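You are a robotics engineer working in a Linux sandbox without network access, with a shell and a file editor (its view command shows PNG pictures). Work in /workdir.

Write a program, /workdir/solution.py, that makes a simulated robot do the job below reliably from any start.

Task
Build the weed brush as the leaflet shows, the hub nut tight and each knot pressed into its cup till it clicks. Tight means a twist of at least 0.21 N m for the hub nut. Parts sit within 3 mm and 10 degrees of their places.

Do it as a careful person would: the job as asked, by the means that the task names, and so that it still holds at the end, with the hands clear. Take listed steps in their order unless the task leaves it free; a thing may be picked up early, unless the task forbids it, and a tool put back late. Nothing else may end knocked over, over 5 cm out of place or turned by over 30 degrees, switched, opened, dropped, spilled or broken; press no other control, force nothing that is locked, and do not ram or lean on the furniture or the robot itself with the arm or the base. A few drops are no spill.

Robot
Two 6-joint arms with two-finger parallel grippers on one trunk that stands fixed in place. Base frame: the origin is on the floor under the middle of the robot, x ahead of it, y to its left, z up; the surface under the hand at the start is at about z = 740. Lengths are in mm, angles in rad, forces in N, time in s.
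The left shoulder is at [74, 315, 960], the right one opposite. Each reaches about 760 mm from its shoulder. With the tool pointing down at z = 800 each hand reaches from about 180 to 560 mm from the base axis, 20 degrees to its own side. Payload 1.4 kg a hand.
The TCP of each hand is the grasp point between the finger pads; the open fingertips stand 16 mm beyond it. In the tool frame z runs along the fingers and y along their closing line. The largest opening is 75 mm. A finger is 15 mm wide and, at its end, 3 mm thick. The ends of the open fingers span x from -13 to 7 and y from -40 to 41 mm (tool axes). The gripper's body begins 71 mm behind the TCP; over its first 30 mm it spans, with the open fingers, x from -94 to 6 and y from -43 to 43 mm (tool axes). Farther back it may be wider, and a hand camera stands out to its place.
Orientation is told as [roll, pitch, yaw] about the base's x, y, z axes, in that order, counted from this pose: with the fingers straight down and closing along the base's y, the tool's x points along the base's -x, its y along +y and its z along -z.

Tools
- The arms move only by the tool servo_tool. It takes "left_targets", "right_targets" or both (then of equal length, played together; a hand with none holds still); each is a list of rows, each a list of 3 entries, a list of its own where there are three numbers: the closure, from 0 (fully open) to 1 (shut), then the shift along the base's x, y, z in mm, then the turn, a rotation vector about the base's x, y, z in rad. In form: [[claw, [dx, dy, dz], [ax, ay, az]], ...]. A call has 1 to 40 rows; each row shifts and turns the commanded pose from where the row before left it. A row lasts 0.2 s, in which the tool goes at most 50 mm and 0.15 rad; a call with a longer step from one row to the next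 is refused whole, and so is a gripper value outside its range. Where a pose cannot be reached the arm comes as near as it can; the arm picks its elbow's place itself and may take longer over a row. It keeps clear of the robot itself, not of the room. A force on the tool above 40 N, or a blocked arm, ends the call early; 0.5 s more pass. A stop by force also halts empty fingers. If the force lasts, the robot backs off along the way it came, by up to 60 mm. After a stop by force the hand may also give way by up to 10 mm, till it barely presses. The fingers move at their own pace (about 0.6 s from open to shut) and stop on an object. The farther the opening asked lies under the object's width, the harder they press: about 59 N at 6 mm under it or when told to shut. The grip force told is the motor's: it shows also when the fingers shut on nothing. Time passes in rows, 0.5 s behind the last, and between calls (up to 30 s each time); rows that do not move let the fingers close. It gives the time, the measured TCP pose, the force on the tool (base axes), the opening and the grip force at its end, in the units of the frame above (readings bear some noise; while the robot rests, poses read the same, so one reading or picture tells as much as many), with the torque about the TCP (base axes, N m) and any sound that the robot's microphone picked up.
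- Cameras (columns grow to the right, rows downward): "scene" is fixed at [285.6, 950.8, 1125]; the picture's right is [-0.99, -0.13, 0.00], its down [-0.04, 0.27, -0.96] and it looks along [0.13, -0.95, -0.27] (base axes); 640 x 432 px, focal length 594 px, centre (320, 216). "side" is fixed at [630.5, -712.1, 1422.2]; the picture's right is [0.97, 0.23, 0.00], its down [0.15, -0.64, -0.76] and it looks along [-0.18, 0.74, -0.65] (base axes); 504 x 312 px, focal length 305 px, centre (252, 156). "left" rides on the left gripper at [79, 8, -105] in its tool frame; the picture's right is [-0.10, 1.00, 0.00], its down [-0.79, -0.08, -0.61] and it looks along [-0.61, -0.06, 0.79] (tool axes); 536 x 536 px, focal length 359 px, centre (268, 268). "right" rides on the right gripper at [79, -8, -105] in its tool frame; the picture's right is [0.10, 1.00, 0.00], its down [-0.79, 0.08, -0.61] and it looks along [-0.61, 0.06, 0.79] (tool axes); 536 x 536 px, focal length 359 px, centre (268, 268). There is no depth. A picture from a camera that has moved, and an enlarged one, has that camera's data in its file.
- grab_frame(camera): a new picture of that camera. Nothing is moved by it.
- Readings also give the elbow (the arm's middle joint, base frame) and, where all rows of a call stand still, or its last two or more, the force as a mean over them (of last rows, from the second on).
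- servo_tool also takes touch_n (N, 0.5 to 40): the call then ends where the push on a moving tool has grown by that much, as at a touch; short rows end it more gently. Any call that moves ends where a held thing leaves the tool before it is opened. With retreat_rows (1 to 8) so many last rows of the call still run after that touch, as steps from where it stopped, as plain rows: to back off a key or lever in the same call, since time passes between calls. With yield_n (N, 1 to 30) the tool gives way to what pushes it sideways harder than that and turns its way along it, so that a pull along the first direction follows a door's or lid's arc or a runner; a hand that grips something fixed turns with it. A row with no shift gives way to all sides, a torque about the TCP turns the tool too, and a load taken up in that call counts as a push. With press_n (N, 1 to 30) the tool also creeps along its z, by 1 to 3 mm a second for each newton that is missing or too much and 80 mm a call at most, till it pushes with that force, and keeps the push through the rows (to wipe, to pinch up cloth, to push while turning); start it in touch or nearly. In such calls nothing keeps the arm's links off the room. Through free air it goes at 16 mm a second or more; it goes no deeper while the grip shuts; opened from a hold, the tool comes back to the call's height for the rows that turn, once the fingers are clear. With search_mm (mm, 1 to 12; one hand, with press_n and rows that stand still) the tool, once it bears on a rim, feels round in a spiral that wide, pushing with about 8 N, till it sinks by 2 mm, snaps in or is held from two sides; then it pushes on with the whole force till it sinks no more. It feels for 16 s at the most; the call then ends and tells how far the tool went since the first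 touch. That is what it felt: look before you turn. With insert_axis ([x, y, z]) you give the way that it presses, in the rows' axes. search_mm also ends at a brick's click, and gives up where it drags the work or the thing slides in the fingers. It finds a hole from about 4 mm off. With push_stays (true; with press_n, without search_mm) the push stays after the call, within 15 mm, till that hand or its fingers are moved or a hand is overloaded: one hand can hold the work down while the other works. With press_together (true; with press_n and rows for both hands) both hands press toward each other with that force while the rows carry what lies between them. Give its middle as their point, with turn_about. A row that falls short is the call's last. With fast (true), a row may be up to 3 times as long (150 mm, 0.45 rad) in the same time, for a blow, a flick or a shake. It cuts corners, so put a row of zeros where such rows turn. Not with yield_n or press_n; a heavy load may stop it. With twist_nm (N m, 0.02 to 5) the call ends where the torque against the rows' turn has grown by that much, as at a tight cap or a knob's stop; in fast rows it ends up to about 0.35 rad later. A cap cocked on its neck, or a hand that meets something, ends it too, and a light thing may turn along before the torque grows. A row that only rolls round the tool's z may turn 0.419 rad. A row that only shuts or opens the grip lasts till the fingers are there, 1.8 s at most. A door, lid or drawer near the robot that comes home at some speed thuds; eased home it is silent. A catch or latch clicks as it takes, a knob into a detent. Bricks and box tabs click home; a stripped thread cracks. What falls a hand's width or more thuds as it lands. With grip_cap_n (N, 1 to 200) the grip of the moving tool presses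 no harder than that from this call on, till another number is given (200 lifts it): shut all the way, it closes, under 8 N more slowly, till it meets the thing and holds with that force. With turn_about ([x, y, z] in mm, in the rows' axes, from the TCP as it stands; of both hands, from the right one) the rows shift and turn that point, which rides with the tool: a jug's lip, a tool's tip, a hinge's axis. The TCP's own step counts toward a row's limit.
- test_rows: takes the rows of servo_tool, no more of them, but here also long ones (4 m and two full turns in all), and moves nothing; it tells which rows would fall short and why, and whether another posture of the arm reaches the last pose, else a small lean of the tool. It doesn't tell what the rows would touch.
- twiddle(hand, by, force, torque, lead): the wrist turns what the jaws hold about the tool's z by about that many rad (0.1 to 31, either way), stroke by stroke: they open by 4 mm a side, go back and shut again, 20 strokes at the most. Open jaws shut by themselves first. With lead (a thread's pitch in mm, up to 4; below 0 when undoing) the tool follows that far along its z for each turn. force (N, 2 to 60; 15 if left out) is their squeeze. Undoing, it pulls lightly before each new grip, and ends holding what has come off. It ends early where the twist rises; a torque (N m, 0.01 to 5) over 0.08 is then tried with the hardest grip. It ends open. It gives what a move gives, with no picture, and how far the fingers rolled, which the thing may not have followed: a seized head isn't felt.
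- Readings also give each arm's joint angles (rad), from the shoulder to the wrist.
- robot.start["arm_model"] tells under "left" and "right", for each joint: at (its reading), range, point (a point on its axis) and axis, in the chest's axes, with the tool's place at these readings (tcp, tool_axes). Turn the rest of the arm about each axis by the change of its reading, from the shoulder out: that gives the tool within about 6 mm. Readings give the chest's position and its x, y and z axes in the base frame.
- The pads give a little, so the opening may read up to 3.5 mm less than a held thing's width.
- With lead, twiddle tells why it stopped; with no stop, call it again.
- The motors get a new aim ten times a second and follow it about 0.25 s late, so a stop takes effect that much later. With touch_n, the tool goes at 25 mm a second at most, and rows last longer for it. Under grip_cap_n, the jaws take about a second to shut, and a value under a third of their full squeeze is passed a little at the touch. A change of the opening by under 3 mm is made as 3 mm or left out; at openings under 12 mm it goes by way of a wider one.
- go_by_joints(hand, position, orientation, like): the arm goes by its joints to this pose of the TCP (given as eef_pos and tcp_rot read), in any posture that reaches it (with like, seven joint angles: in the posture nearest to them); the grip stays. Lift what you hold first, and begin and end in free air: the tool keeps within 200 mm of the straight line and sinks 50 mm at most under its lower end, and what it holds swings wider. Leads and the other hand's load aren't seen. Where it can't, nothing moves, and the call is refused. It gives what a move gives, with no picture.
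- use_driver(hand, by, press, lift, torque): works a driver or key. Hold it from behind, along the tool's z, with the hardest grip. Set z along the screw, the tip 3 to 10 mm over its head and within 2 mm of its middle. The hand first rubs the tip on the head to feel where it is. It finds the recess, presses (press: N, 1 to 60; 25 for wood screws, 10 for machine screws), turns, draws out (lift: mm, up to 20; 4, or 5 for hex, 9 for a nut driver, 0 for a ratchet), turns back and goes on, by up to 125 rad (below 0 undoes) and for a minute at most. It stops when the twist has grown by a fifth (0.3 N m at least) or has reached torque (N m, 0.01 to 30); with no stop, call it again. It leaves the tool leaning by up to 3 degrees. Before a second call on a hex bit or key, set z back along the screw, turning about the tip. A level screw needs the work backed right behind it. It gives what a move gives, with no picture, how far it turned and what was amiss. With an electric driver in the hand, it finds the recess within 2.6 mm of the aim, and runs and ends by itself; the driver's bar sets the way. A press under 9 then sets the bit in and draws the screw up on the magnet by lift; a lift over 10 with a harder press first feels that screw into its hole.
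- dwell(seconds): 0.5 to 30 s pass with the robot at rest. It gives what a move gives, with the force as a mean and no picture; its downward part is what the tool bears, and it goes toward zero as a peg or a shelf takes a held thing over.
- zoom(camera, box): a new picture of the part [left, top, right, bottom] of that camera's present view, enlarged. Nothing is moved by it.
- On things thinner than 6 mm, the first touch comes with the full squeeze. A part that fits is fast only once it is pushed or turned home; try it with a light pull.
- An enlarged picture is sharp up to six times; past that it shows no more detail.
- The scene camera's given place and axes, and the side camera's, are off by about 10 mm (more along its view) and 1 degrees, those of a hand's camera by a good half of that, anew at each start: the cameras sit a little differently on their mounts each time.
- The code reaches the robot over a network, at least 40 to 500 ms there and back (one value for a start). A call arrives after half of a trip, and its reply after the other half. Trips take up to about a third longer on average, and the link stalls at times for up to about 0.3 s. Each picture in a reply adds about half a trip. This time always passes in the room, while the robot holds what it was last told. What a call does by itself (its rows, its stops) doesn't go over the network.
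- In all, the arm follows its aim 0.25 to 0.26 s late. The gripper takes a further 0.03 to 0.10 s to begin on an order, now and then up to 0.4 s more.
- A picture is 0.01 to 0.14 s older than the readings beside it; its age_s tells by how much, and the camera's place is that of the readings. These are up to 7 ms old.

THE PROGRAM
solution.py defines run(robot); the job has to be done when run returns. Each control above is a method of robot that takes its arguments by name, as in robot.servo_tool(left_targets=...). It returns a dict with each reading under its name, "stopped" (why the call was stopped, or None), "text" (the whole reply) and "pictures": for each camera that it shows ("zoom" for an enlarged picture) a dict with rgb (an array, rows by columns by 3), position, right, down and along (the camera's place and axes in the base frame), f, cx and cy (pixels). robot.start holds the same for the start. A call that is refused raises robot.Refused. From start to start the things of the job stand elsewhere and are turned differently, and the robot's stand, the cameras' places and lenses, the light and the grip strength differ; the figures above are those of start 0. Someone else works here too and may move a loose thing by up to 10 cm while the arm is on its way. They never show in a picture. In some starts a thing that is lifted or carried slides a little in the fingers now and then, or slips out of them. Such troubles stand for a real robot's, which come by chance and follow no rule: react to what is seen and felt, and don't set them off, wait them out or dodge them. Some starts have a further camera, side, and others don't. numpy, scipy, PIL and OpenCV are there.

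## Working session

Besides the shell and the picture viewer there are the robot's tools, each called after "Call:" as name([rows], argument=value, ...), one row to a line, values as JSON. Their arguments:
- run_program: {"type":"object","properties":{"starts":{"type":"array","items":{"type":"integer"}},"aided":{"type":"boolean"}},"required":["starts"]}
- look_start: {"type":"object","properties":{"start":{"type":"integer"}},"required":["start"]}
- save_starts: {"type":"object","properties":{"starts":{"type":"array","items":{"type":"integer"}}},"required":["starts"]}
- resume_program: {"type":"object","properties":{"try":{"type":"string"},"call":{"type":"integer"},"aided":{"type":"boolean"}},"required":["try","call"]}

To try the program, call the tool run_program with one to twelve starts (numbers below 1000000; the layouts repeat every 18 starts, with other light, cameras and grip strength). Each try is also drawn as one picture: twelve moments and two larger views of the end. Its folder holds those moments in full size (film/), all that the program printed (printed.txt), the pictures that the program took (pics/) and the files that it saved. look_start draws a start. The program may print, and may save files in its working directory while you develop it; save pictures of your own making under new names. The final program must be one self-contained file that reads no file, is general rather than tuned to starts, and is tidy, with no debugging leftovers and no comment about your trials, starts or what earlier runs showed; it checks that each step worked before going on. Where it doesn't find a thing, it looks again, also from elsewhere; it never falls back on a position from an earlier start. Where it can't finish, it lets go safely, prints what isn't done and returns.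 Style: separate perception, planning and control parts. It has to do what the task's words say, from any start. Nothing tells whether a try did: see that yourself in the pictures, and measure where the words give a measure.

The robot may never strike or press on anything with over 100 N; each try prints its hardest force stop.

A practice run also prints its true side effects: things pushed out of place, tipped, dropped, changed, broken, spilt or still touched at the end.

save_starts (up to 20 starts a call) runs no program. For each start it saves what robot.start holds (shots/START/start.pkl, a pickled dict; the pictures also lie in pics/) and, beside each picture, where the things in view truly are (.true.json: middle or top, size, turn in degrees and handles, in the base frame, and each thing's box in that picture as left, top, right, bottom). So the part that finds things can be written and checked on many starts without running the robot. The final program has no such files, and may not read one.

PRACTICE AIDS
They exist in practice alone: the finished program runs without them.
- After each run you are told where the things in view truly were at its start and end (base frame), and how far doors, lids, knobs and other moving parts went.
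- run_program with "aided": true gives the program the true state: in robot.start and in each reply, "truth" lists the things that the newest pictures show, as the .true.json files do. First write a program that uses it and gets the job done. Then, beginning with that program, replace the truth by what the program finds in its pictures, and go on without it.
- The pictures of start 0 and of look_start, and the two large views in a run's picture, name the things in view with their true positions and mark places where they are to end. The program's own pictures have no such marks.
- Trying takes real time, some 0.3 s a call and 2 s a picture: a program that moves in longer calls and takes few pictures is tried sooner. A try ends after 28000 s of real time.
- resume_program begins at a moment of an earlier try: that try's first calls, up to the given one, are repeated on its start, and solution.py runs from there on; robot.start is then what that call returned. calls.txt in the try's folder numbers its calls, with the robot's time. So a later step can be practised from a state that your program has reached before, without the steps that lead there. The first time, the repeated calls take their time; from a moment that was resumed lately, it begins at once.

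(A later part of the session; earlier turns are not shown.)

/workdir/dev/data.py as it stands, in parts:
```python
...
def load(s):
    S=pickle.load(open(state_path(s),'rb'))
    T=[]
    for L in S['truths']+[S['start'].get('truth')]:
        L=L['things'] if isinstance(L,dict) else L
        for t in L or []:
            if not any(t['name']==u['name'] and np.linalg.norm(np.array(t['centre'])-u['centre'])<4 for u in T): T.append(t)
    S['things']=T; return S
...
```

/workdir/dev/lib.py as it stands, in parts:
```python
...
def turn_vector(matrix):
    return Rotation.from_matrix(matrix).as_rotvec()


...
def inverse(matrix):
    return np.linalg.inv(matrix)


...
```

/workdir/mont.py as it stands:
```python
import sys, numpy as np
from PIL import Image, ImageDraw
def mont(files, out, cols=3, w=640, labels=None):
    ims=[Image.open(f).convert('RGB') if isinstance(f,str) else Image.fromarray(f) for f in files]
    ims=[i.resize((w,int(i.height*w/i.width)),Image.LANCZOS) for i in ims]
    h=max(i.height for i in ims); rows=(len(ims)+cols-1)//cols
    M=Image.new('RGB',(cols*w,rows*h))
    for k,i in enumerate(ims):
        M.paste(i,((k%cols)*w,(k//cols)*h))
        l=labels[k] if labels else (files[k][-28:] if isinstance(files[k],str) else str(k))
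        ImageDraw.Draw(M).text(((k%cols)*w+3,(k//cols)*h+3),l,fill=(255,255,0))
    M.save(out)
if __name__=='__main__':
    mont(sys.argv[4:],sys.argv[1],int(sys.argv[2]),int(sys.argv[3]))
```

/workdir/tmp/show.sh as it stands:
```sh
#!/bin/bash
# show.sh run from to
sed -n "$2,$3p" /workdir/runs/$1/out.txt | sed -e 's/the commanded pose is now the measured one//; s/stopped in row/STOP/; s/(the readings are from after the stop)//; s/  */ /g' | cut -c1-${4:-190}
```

```bash
cd /workdir; tmp/show.sh 024_start39 80 175 170; tmp/show.sh 024_start52 80 98 170
```

```text
===== 0 put the drive hub on
PICK left hub [432.21 403.7 756.5 ] [0. 0. 1.] seat 8.5 angle 20 open 56.0 cost 3.5
 #78 t=171.3 l[11] p=[437.2, 404.3, 860.7] F=[-1.8, -0.2, -0.1] Mz=0.03 w=66.0 
 #79 zoom left
 #80 t=174.5 l[11] p=[408.3, 398.9, 823.1] F=[0.9, -0.2, -0.2] Mz=0.0 w=66.0 
 #81 zoom left
 seen hub [432.64 403.06 756.5 ] ax=[0. 0. 1.] tilt=0.0 corner=27.5 | ERR [-1.2 -0.9 0.1] tilt=0 yaw=-123.0 drive hub q 0.78 open 56.0 cost 0.1
 #82 t=176.6 l[4] p=[420.8, 401.7, 787.8] F=[-0.5, 0.7, 0.7] Mz=0.02 w=56.0 
 off [-0.3 1. -0.6] 0.2 elbow 112
 #83 t=177.9 l[3] p=[424.3, 401.7, 778.4] F=[-2.3, 0.4, 0.3] Mz=-0.02 w=56.0 
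 off [-0.2 0.9 -0.6] 0.3 elbow 111
 #84 t=179.3 l[4] p=[431.7, 401.5, 763.0] F=[2.7, 0.4, -0.4] Mz=0.03 w=56.0 
 off [1. 0.6 1.1] 0.4 elbow 110
 #85 t=180.7 l[2] p=[431.5, 401.0, 762.9] F=[1.0, 0.4, 1.8] Mz=-0.03 w=42.8 
 take True 42.8 part in tool [ 1.15 -0.05 10.68] [-0.35 0. -0.94]
 #86 t=182.0 l[3] p=[428.7, 399.7, 778.4] F=[-0.1, 0.2, -1.0] Mz=-0.03 w=42.8 
 off [-2.7 -1.2 -1.8] 0.8 elbow 110
ENTER left [505.9 30.03 758.5 ] lean 20
 #87 t=186.3 l[18] p=[505.6, 37.7, 822.0] F=[-0.7, 0.1, -0.7] Mz=0.03 w=42.8 
 #88 zoom left
 inhand q 0.83 dfoot [ 0.87 0.1 -0.05] dtop [ 0.56 0.02 -0.05] hub [507.14 30.06 813.49] ax=[-0.02 -0.01 1. ] tilt=1.4 corner=59.9 | ERR [ 1.3 -0.9 -0.9] tilt=0 yaw=-151.
 disc (array([506.3, 29.9]), 0.07) []
 #89 t=187.8 l[2] p=[506.4, 37.8, 814.9] F=[0.7, -0.3, 0.0] Mz=-0.02 w=42.8 
 off [1.4 0.3 1.2] 0.5 elbow 56
 #90 t=189.1 l[3] p=[503.5, 37.4, 804.9] F=[-2.1, 0.6, 0.7] Mz=0.01 w=42.8 
 off [-1.4 -0.1 -3. ] 0.6 elbow 56
 #91 t=191.3 l[8] p=[505.9, 36.6, 784.1] F=[-2.7, 0.7, 0.3] Mz=0.0 w=42.8 {'press_n': 3} 
 height 9.4 foot off [ 0.93 -0.68] axis [-0. 0.01 1. ]
 #92 t=209.5 l[5] p=[506.4, 38.6, 772.6] F=[-4.7, 0.1, 8.5] Mz=0.1 w=42.8 {'search_mm': 5, 'press_n': 8} ['the left tool went since the first touch: [0.0, 0.2, -0.2]']
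 height -0.5 foot off [2.39 0.86] axis [-0.06 0.04 1. ]
 #93 t=211.3 l[6] p=[506.4, 38.6, 773.0] F=[-0.6, -0.9, 6.6] Mz=0.07 w=42.8 {'press_n': 5} 
 height -0.2 foot off [2.37 0.83] axis [-0.06 0.05 1. ]
 #94 t=213.7 l[8] p=[506.6, 38.6, 773.3] F=[-0.1, 0.0, 3.8] Mz=0.05 w=42.8 {'press_n': 1} 
 #95 t=214.7 l[2] p=[505.4, 38.9, 772.1] F=[-1.5, -0.8, 3.7] Mz=0.03 w=53.6 
 #96 t=216.0 l[3] p=[483.3, 56.6, 780.6] F=[1.0, -0.5, -0.8] Mz=-0.04 w=53.6 
 off [-12.2 11.7 -18.2] 4.4 elbow 72
SAVED job_96 t=216.0 cpu=50
===== 1 put the hub nut on
 #97 t=217.1 l[2] p=[483.8, 56.7, 781.7] F=[0.0, 0.3, 0.1] Mz=-0.02 w=53.6 
 #98 t=218.5 l[4] p=[470.9, 65.3, 824.4] F=[1.4, -0.4, -0.6] Mz=0.01 w=53.6 
 off [-0.3 0.2 0.3] 0.3 elbow 75
PICK right nut [ 355.42 -260.29 759.5 ] [0. 0. 1.] seat 15.0 angle 25 open 42.0 cost 0.2
 #99 t=222.0 l[13] p=[278.8, 396.9, 984.5] F=[0.4, -0.2, 0.1] Mz=0.05 w=53.6 
 #100 t=225.1 r[12] p=[312.1, -232.2, 845.3] F=[-0.5, 0.0, 0.0] Mz=0.0 w=52.0 
 #101 zoom right
 #102 t=227.8 r[9] p=[324.2, -262.5, 832.6] F=[0.1, 0.4, -0.5] Mz=-0.03 w=52.0 
 #103 zoom right
 seen nut [ 357.47 -260.61 759.5 ] ax=[0. 0. 1.] tilt=0.0 | ERR [0.7 0.4 0.1] tilt=0 yaw=12.0 hub nut q 1.06 open 42.0 cost 0.0
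 #104 t=230.1 r[5] p=[336.8, -263.3, 795.8] F=[-0.7, -0.8, 0.3] Mz=0.0 w=42.0 
 off [-3.3 -0.7 -1. ] 0.6 elbow 144
 #105 t=231.4 r[3] p=[346.8, -261.0, 787.5] F=[-1.0, -0.7, -0.3] Mz=-0.04 w=42.0 
 off [ 2.5 1.3 -0.2] 0.3 elbow 143
 #106 t=232.8 r[4] p=[353.6, -261.4, 771.9] F=[-1.1, 0.6, 1.2] Mz=-0.02 w=42.0 
 off [1.7 0.2 0.5] 0.5 elbow 143
 #107 t=234.1 r[2] p=[353.7, -261.3, 771.9] F=[-1.3, 0.2, 0.7] Mz=-0.02 w=28.8 
 take True 28.8 part in tool [ 1.96 -0.14 9.62] [-0.43 -0. -0.9 ]
 #108 t=235.4 r[3] p=[348.4, -262.7, 786.9] F=[-0.6, 1.5, -1.8] Mz=0.02 w=28.8 
 off [-5.4 -1.4 -2. ] 0.7 elbow 143
ENTER right [506.31 29.9 781.5 ] lean 26
 #109 t=239.9 r[19] p=[503.8, 27.0, 833.0] F=[-0.8, -0.7, -0.2] Mz=-0.05 w=28.8 
 #110 zoom right
 inhand q 0.81 dfoot [-0.45 -0.33 -0.25] dtop [-0.16 -0.32 -0.25] nut [505.69 29.41 817.92] ax=[0.02 0. 1. ] tilt=1.2 | ERR [0.9 0.4 0.5] tilt=1 yaw=40.0 hub nut
 disc (array([506.6, 30.5]), 0.13) []
 #111 t=241.6 r[3] p=[504.3, 26.8, 822.3] F=[-1.3, -1.2, -0.6] Mz=0.03 w=28.8 
 off [-0.1 -1.4 -3.7] 0.2 elbow 59
 #112 t=242.8 r[2] p=[505.4, 28.0, 824.0] F=[-1.9, -0.3, -0.6] Mz=0.0 w=28.8 
 off [ 0.9 -0.2 4. ] 0.2 elbow 58
 #113 t=245.0 r[8] p=[506.5, 29.4, 812.9] F=[0.1, 0.5, 2.6] Mz=0.01 w=28.8 {'press_n': 3} 
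 height 5.9 foot off [2.27 1.18] axis [-0.01 -0. 1. ]
 #114 t=262.3 r[5] p=[509.0, 28.9, 811.5] F=[-1.7, -2.0, 9.7] Mz=-0.07 w=28.8 {'search_mm': 5, 'press_n': 8} ['the right tool went since the first touch: [1.4, 1.3, 0.1]'
 height 4.7 foot off [5.36 0.94] axis [-0.03 -0.01 1. ]
 #115 t=264.6 r[8] p=[509.3, 29.0, 812.2] F=[-2.2, -1.3, 3.3] Mz=-0.01 w=28.8 {'press_n': 1} 
 height 5.4 foot off [5.67 1.1 ] axis [-0.03 -0.02 1. ]
 height 7.5 foot off [5.6 1.06] axis [-0.03 -0.02 1. ]
 #116 t=266.5 r[6] p=[505.2, 25.9, 814.2] F=[-0.6, 0.3, -0.6] Mz=0.03 w=28.8 
 off [ -4. -3.1 -17.5] 1.5 elbow 61
 #117 zoom right
 inhand q 0.72 dfoot [-2.62 -1.34 -0.61] dtop [-2.02 -1.17 -0.61] nut [505.24 26.91 800.8 ] ax=[0.02 0.01 1. ] tilt=1.0 | ERR [-0.6 -2.1 1.4] tilt=1 yaw=41.0 hub nut
 disc (array([508.6, 30.2]), 0.01) []
 #118 t=268.2 r[3] p=[509.4, 28.9, 823.7] F=[-0.6, -0.2, -1.0] Mz=-0.04 w=28.8 
 off [ 0.9 -0.2 -0.7] 0.3 elbow 59
 #119 t=269.5 r[3] p=[507.3, 27.8, 815.5] F=[0.9, 0.3, -0.4] Mz=-0.03 w=28.8 
 off [-1.1 -1.3 -2.9] 0.5 elbow 61
 #120 t=271.8 r[8] p=[508.4, 29.1, 812.7] F=[-0.3, -0.9, 2.6] Mz=-0.04 w=28.8 {'press_n': 3} 
 height 7.3 foot off [-0.01 0.05] axis [-0. -0.01 1. ]
 #121 t=289.0 r[5] p=[509.8, 30.3, 811.5] F=[-3.3, -2.5, 10.2] Mz=0.01 w=28.8 {'search_mm': 5, 'press_n': 8} ['the right tool went since the first touch: [1.4, 1.4, 0.2]'
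 height 6.2 foot off [2.07 1.48] axis [-0.03 -0.02 1. ]
 #122 t=291.4 r[8] p=[509.9, 30.4, 812.3] F=[-2.7, -1.7, 4.5] Mz=-0.04 w=28.8 {'press_n': 1} 
 #123 t=293.6 r[8] p=[510.0, 30.4, 812.5] F=[-2.0, -1.9, 2.3] Mz=-0.03 w=28.8 {'press_n': 1} 
 height 7.2 foot off [2.23 1.7 ] axis [-0.03 -0.02 1. ]
 height 7.5 foot off [2.22 1.69] axis [-0.03 -0.02 1. ]
 #124 t=295.5 r[6] p=[505.9, 26.2, 817.0] F=[-0.5, -1.3, -0.7] Mz=-0.03 w=28.8 
 off [ -4. -4.1 -15. ] 1.9 elbow 64
 #125 zoom right
 inhand q 0.73 dfoot [ 0.74 0.13 -0.49] dtop [ 0.61 0.45 -0.49] nut [506.79 27.61 803.49] ax=[-0.01 0.01 1. ] tilt=0.9 | ERR [-0. -1.4 1.1] tilt=2 yaw=42.0 hub nut
 disc (array([509.1, 30.2]), -0.08) []
===== 0 put the drive hub on
PICK left hub [198.41 36.89 754.87] [-0.21 -0.23 0.95] seat 8.5 angle 45 open 54.0 cost 10.6
 #78 t=174.4 l[30] p=[222.7, 51.1, 855.9] F=[0.3, 0.3, -0.6] Mz=0.0 w=66.0 
 #79 zoom left
 #80 t=177.0 l[9] p=[240.5, 56.2, 829.6] F=[0.0, 0.8, 0.4] Mz=-0.03 w=66.0 
 #81 zoom left
 seen hub [197.42 37.37 755.22] ax=[-0.23 -0.23 0.95] tilt=18.8 corner=22.5 | ERR [-2.4 -1.6 0.8] tilt=20 yaw=-66.0 drive hub q 0.61 open 54.0 cost 4.9
 #82 t=179.0 l[4] p=[222.0, 56.1, 796.4] F=[0.7, -0.3, -0.4] Mz=-0.02 w=53.9 
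 off [ 0.2 1. -0.2] 0.6 elbow 103
 #83 t=180.2 l[3] p=[215.8, 56.8, 786.1] F=[0.6, 0.5, -1.0] Mz=-0.01 w=53.9 
 off [-1.1 1.4 -1.7] 0.3 elbow 105
 #84 t=181.7 l[4] p=[211.7, 55.3, 780.9] F=[4.5, -0.8, 5.2] Mz=-0.09 w=53.9 
 off [ 3.7 -0.6 8.7] 0.6 elbow 106
 #85 t=182.5 l[1] p=[211.7, 55.3, 781.0] F=[3.7, -0.6, 4.9] Mz=-0.06 w=53.9 ["left hand out of reach, approached as far as the arm can: row 1 (row 1: the arm would meet t
 off [ 3.7 -0.6 8.8] 0.6 elbow 106
 #86 t=183.5 l[2] p=[211.7, 55.3, 781.0] F=[4.1, -0.5, 5.2] Mz=-0.07 w=53.9 
 #87 t=185.1 l[5] p=[236.2, 52.4, 821.7] F=[-0.6, -0.5, -0.1] Mz=0.04 w=53.9 
 off [-4. -1.9 -6.7] 0.6 elbow 98
!!! the left hand did not get hold of the hub ['<module>', 'run', 'whole', 'go_on', 'persist', 'fit_hub', 'carry_to', 'pick']
```

```bash
cd /workdir; ls runs/024_start36/pics | head -100 | tr '\n' ' '; for s in 36 39 46 52; do grep -h -E "^ +seen" runs/024_start$s/out.txt | cut -c1-150| head -8; done; cat > tmp/cmp.py <<'E'
import sys; sys.path.insert(0,'/workdir/dev')
from data import *
import json
for s in (36,39,46,52):
    job=pickle.load(open(f'runs/024_start{s}/job_77.pkl','rb'))
    for n,m in job.models.items():
        d=inverse(m.told_mount)@m.mount
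        print(s,n,'off',np.degrees(m.offset),'sag',np.degrees(m.sag),'mount',d[:3,3],np.degrees(turn_vector(d[:3,:3])),'shift',m.shift)
    print(job.bench.board[:3,3])
E
./py tmp/cmp.py
```

```text
000_left.json 000_left.png 000_right.json 000_right.png 000_scene.json 000_scene.png 000_side.json 000_side.png 004_left.json 004_left.png 006_left.json 006_left.png 009_left.json 009_left.png 011_left.json 011_left.png 014_left.json 014_left.png 016_left.json 016_left.png 019_left.json 019_left.png 021_left.json 021_left.png 024_left.json 024_left.png 028_right.json 028_right.png 030_right.json 030_right.png 033_right.json 033_right.png 035_right.json 035_right.png 038_right.json 038_right.png 040_right.json 040_right.png 043_right.json 043_right.png 045_right.json 045_right.png 048_right.json 048_right.png 052_zoom.json 052_zoom.png 054_zoom.json 054_zoom.png 057_zoom.json 057_zoom.png 059_zoom.json 059_zoom.png 062_zoom.json 062_zoom.png 064_zoom.json 064_zoom.png 066_zoom.json 066_zoom.png 069_zoom.json 069_zoom.png 071_zoom.json 071_zoom.png 075_zoom.json 075_zoom.png 077_zoom.json 077_zoom.png 080_zoom.json 080_zoom.png 082_zoom.json 082_zoom.png 084_zoom.json 084_zoom.png 087_zoom.json 087_zoom.png 089_zoom.json 089_zoom.png 091_zoom.json 091_zoom.png 094_zoom.json 094_zoom.png 098_zoom.json 098_zoom.png 100_zoom.json 100_zoom.png 108_zoom.json 108_zoom.png 125_zoom.json 125_zoom.png 127_zoom.json 127_zoom.png 135_zoom.json 135_zoom.png 230_zoom.json 230_zoom.png 233_zoom.json 233_zoom.png 241_zoom.json 241_zoom.png 253_zoom.json 253_zoom.png   seen hub [351.39 199.1  756.5 ] ax=[0. 0. 1.] tilt=0.0 corner=13.5 | ERR [ 2.6 -0.9  0.1] tilt=0 yaw=-76.0 drive hub q 0.79 open 56.0 cost 0.0
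  seen nut [ 597.98 -331.59  759.5 ] ax=[0. 0. 1.] tilt=0.0 | ERR [2.2 1.4 0.1] tilt=0 yaw=-157.0 hub nut q 0.83 open 42.0 cost 0.0
  seen white knot [414.88 338.37 779.5 ] ax=[0. 0. 1.] tilt=0.0 | ERR [4.1 1.4 0.1] tilt=0 yaw=-90.0 white knot q 0.71 open 36.5 cost 0.0
  seen white knot [475.16 225.02 779.5 ] ax=[0. 0. 1.] tilt=0.0 | ERR [4.4 0.  0.1] tilt=0 yaw=92.0 white knot q 0.56 open 36.5 cost 0.0
  seen white knot [ 413.32 -217.88  779.5 ] ax=[0. 0. 1.] tilt=0.0 | ERR [2.5 3.1 0.1] tilt=0 yaw=-90.0 white knot q 0.79 open 36.5 cost 0.0
  seen white knot [352.55  67.69 758.75] ax=[-0.56 -0.82  0.09] tilt=84.8 | ERR [ 0.7 -0.3 -0.6] tilt=85 yaw=-31.0 white knot q 0.79 open 26.0 cost 0.
  seen white knot [450.55 211.82 768.97] ax=[-0.77  0.62  0.15] tilt=81.5 | ERR [ 6.8 -0.2 -5.4] tilt=82 yaw=-108.0 white knot q 1.19 open 24.0 cost 0
  seen hub [432.64 403.06 756.5 ] ax=[0. 0. 1.] tilt=0.0 corner=27.5 | ERR [-1.2 -0.9  0.1] tilt=0 yaw=-123.0 drive hub q 0.78 open 56.0 cost 0.1
  seen nut [ 357.47 -260.61  759.5 ] ax=[0. 0. 1.] tilt=0.0 | ERR [0.7 0.4 0.1] tilt=0 yaw=12.0 hub nut q 1.06 open 42.0 cost 0.0
  seen hub [390.15 202.71 756.5 ] ax=[0. 0. 1.] tilt=0.0 corner=54.5 | ERR [-0.6 -1.3  0.1] tilt=0 yaw=-95.0 drive hub q 0.88 open 56.0 cost 0.0
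  seen nut [ 518.58 -369.1   759.5 ] ax=[0. 0. 1.] tilt=0.0 | ERR [-0.2  0.9  0.1] tilt=0 yaw=-52.0 hub nut q 0.67 open 42.0 cost 0.0
  seen white knot [460.78 338.27 779.5 ] ax=[0. 0. 1.] tilt=0.0 | ERR [-0.   1.3  0.1] tilt=0 yaw=-90.0 white knot q 0.42 open 36.5 cost 0.0
  seen white knot [461.27 224.08 779.5 ] ax=[0. 0. 1.] tilt=0.0 | ERR [ 0.5 -0.9  0.1] tilt=0 yaw=-90.0 white knot q 0.56 open 36.5 cost 0.0
  seen white knot [461.16 279.83 779.5 ] ax=[0. 0. 1.] tilt=0.0 | ERR [ 0.4 -1.2  0.1] tilt=0 yaw=-90.0 white knot q 0.49 open 36.5 cost 0.0
  seen white knot [ 391.66 -186.62  758.75] ax=[-0.37  0.92  0.09] tilt=84.8 | ERR [-1.1  3.4 -0.6] tilt=85 yaw=-139.0 white knot q 1.01 open 26.0 cos
  seen white knot [ 461.3  -129.33  758.75] ax=[ 0.99 -0.09  0.09] tilt=84.8 | ERR [ 0.5  0.7 -0.6] tilt=85 yaw=-113.0 white knot q 0.63 open 22.0 cos
  seen hub [197.42  37.37 755.22] ax=[-0.23 -0.23  0.95] tilt=18.8 corner=22.5 | ERR [-2.4 -1.6  0.8] tilt=20 yaw=-66.0 drive hub q 0.61 open 54.0 cos
  seen hub [196.77  37.36 754.73] ax=[-0.22 -0.23  0.95] tilt=18.6 corner=21.7 | ERR [-3.  -1.6  0.3] tilt=20 yaw=-66.0 drive hub q 0.56 open 56.0 cos
  seen hub [197.34  37.33 755.22] ax=[-0.23 -0.23  0.95] tilt=18.9 corner=22.1 | ERR [-2.5 -1.7  0.8] tilt=20 yaw=-66.0 drive hub q 0.6 open 54.0 cost
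  seen hub [197.07  37.52 755.  ] ax=[-0.22 -0.23  0.95] tilt=18.5 corner=22.1 | ERR [-2.7 -1.5  0.6] tilt=20 yaw=-66.0 drive hub q 0.58 open 56.0 cos
  seen hub [197.6   37.6  755.47] ax=[-0.22 -0.23  0.95] tilt=18.7 corner=23.5 | ERR [-2.2 -1.4  1.1] tilt=20 yaw=-66.0 drive hub q 0.58 open 56.0 cos
36 left off [0.56 0.29 0.39 1.54 1.91 0.96] sag [-0.    0.58  0.18  0.24 -0.05 -0.  ] mount [-2.3   2.08  4.66] [ 0.69  0.12 -0.42] shift [ 8.42  0.1  -3.44]
36 right off [ 0.08  0.85 -0.68  1.66  0.97 -2.6 ] sag [-0.    0.5   0.23  0.57  0.24 -0.  ] mount [-4.04  5.06  4.04] [-0.06 -0.05  0.28] shift [ 3.72  5.74 -6.61]
[506.44  31.41 771.  ]
39 left off [ 0.05  0.8   0.54 -4.06 -0.42 -0.04] sag [-0.    0.4   0.04  0.44  0.17 -0.  ] mount [ 3.72  4.41 -9.02] [-0.01 -0.05 -0.08] shift [-14.68  -2.14   3.09]
39 right off [ 0.2   0.8  -0.07 -0.45  1.44  2.14] sag [ 0.    0.49 -0.04  0.58  0.19 -0.  ] mount [-4.56 -1.25 -5.32] [ 0.28 -0.28 -0.31] shift [-2.46  2.06 -1.84]
[505.9   30.03 771.  ]
46 left off [ 0.44  0.7   0.01 -1.94  0.85  1.56] sag [-0.    0.48  0.06  0.23  0.08 -0.  ] mount [-0.99  3.34 -4.79] [0.18 0.19 0.47] shift [-8.85 -1.79 -1.09]
46 right off [-0.01  0.41  0.35  0.97  0.54 -3.45] sag [-0.    0.34  0.06  0.44  0.13  0.  ] mount [-4.3  -0.37 -3.31] [ 0.01 -0.12  0.32] shift [ 5.61  5.97 -1.91]
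[555.82  31.17 771.  ]
52 left off [ 0.53  0.6  -0.14 -4.8   0.24  2.25] sag [ 0.    0.36 -0.09  0.48  0.14  0.  ] mount [-3.45  0.97 -2.05] [ 0.17 -0.24 -0.19] shift [-20.88  -4.16   3.96]
52 right off [-0.06  0.38  0.23  2.06  0.99 -0.62] sag [-0.    0.42 -0.08  0.64  0.25 -0.  ] mount [-1.04 -4.17 -1.53] [ 0.14 -0.23 -0.66] shift [ 9.6   3.04 -2.99]
[549.2  -45.88 771.  ]
```

```bash
cd /workdir; cat dev/data.py; cat runs/024_start36/pics/233_zoom.json; grep -n -i "zoom" runs/024_start36/calls.txt | tail -22 | cut -c1-150; ls runs/024_start36/pics | wc -l;  ls runs/024_start46/pics | tail -30 | tr '\n' ' '
```

```text
import sys; sys.path.insert(0,'/workdir/dev')
from devtools import *
import mont
def state_path(s): return glob.glob(f'/workdir/runs/0[12][90]_start{s}/state.pkl')[0]
def load(s):
    S=pickle.load(open(state_path(s),'rb'))
    T=[]
    for L in S['truths']+[S['start'].get('truth')]:
        L=L['things'] if isinstance(L,dict) else L
        for t in L or []:
            if not any(t['name']==u['name'] and np.linalg.norm(np.array(t['centre'])-u['centre'])<4 for u in T): T.append(t)
    S['things']=T; return S
def draw(im,v,p,col=(0,255,0)):
    H,R=OUTLINES[p.shape].T; e=unit(v.eye-p.middle); u=unit(np.cross(e,p.axis)); w=np.cross(p.axis,u); a=np.linspace(0,2*np.pi,24)
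    def pl(P): cv2.polylines(im,[np.clip(v.project(P)*16,-1e6,1e6).astype(np.int32)],False,col,1,cv2.LINE_AA,4)
    for h,r in zip(H,R): pl(p.at(h)+r*(np.outer(np.cos(a),u)+np.outer(np.sin(a),w)))
    for sg in (1,-1): pl(p.at(H)+sg*np.outer(R,u))
def crop(v,c,half,size=160,parts=(),col=(0,255,0)):
    import copy; u=v.project(c); h=half*v.scale_at(c); k=size/2/h
    w=copy.copy(v); w.focal=v.focal*k; w.centre=(v.centre-u)*k+size/2
    im=cv2.warpAffine(v.rgb,np.array([[k,0,size/2-u[0]*k],[0,k,size/2-u[1]*k]]),(size,size))
    for p in parts: draw(im,w,p,col)
    return im
def cues_of(S):
    B=S['disc']
    out=[]
    for v in S['views']:
        r=v.rays(v.size/2); c=v.eye+r*(BOARD_Z+10-v.eye[2])/r[2]; out.append(Cues(v,c))
    return out
{"position": [258.5, 332.7, 923.1], "right": [-0.0137, 0.9983, 0.0557], "down": [0.4541, -0.0434, 0.8899], "along": [0.8909, 0.0375, -0.4528], "f": 743.0, "cx": 267.0, "cy": 490.5, "age_s": 0.093}353:353 927.6 s zoom
355:355 930.7 s zoom
357:357 933.6 s zoom
359:359 936.5 s zoom
361:361 939.4 s zoom
363:363 942.4 s zoom
365:365 945.2 s zoom
367:367 947.9 s zoom
369:369 950.8 s zoom
372:372 977.2 s zoom
380:380 993.0 s zoom
389:389 1011.1 s zoom
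400:400 1034.5 s zoom
402:402 1038.1 s zoom
413:413 1062.0 s zoom
424:424 1085.9 s zoom
433:433 1108.5 s zoom
435:435 1111.6 s zoom
438:438 1121.4 s zoom
440:440 1124.9 s zoom
442:442 1127.8 s zoom
444:444 1133.1 s zoom
186
392_zoom.json 392_zoom.png 401_zoom.json 401_zoom.png 411_zoom.json 411_zoom.png 418_zoom.json 418_zoom.png 420_zoom.json 420_zoom.png 422_zoom.json 422_zoom.png 439_zoom.json 439_zoom.png 447_zoom.json 447_zoom.png 457_zoom.json 457_zoom.png 469_zoom.json 469_zoom.png 481_zoom.json 481_zoom.png 492_zoom.json 492_zoom.png 503_zoom.json 503_zoom.png 514_zoom.json 514_zoom.png 525_zoom.json 525_zoom.png 
```

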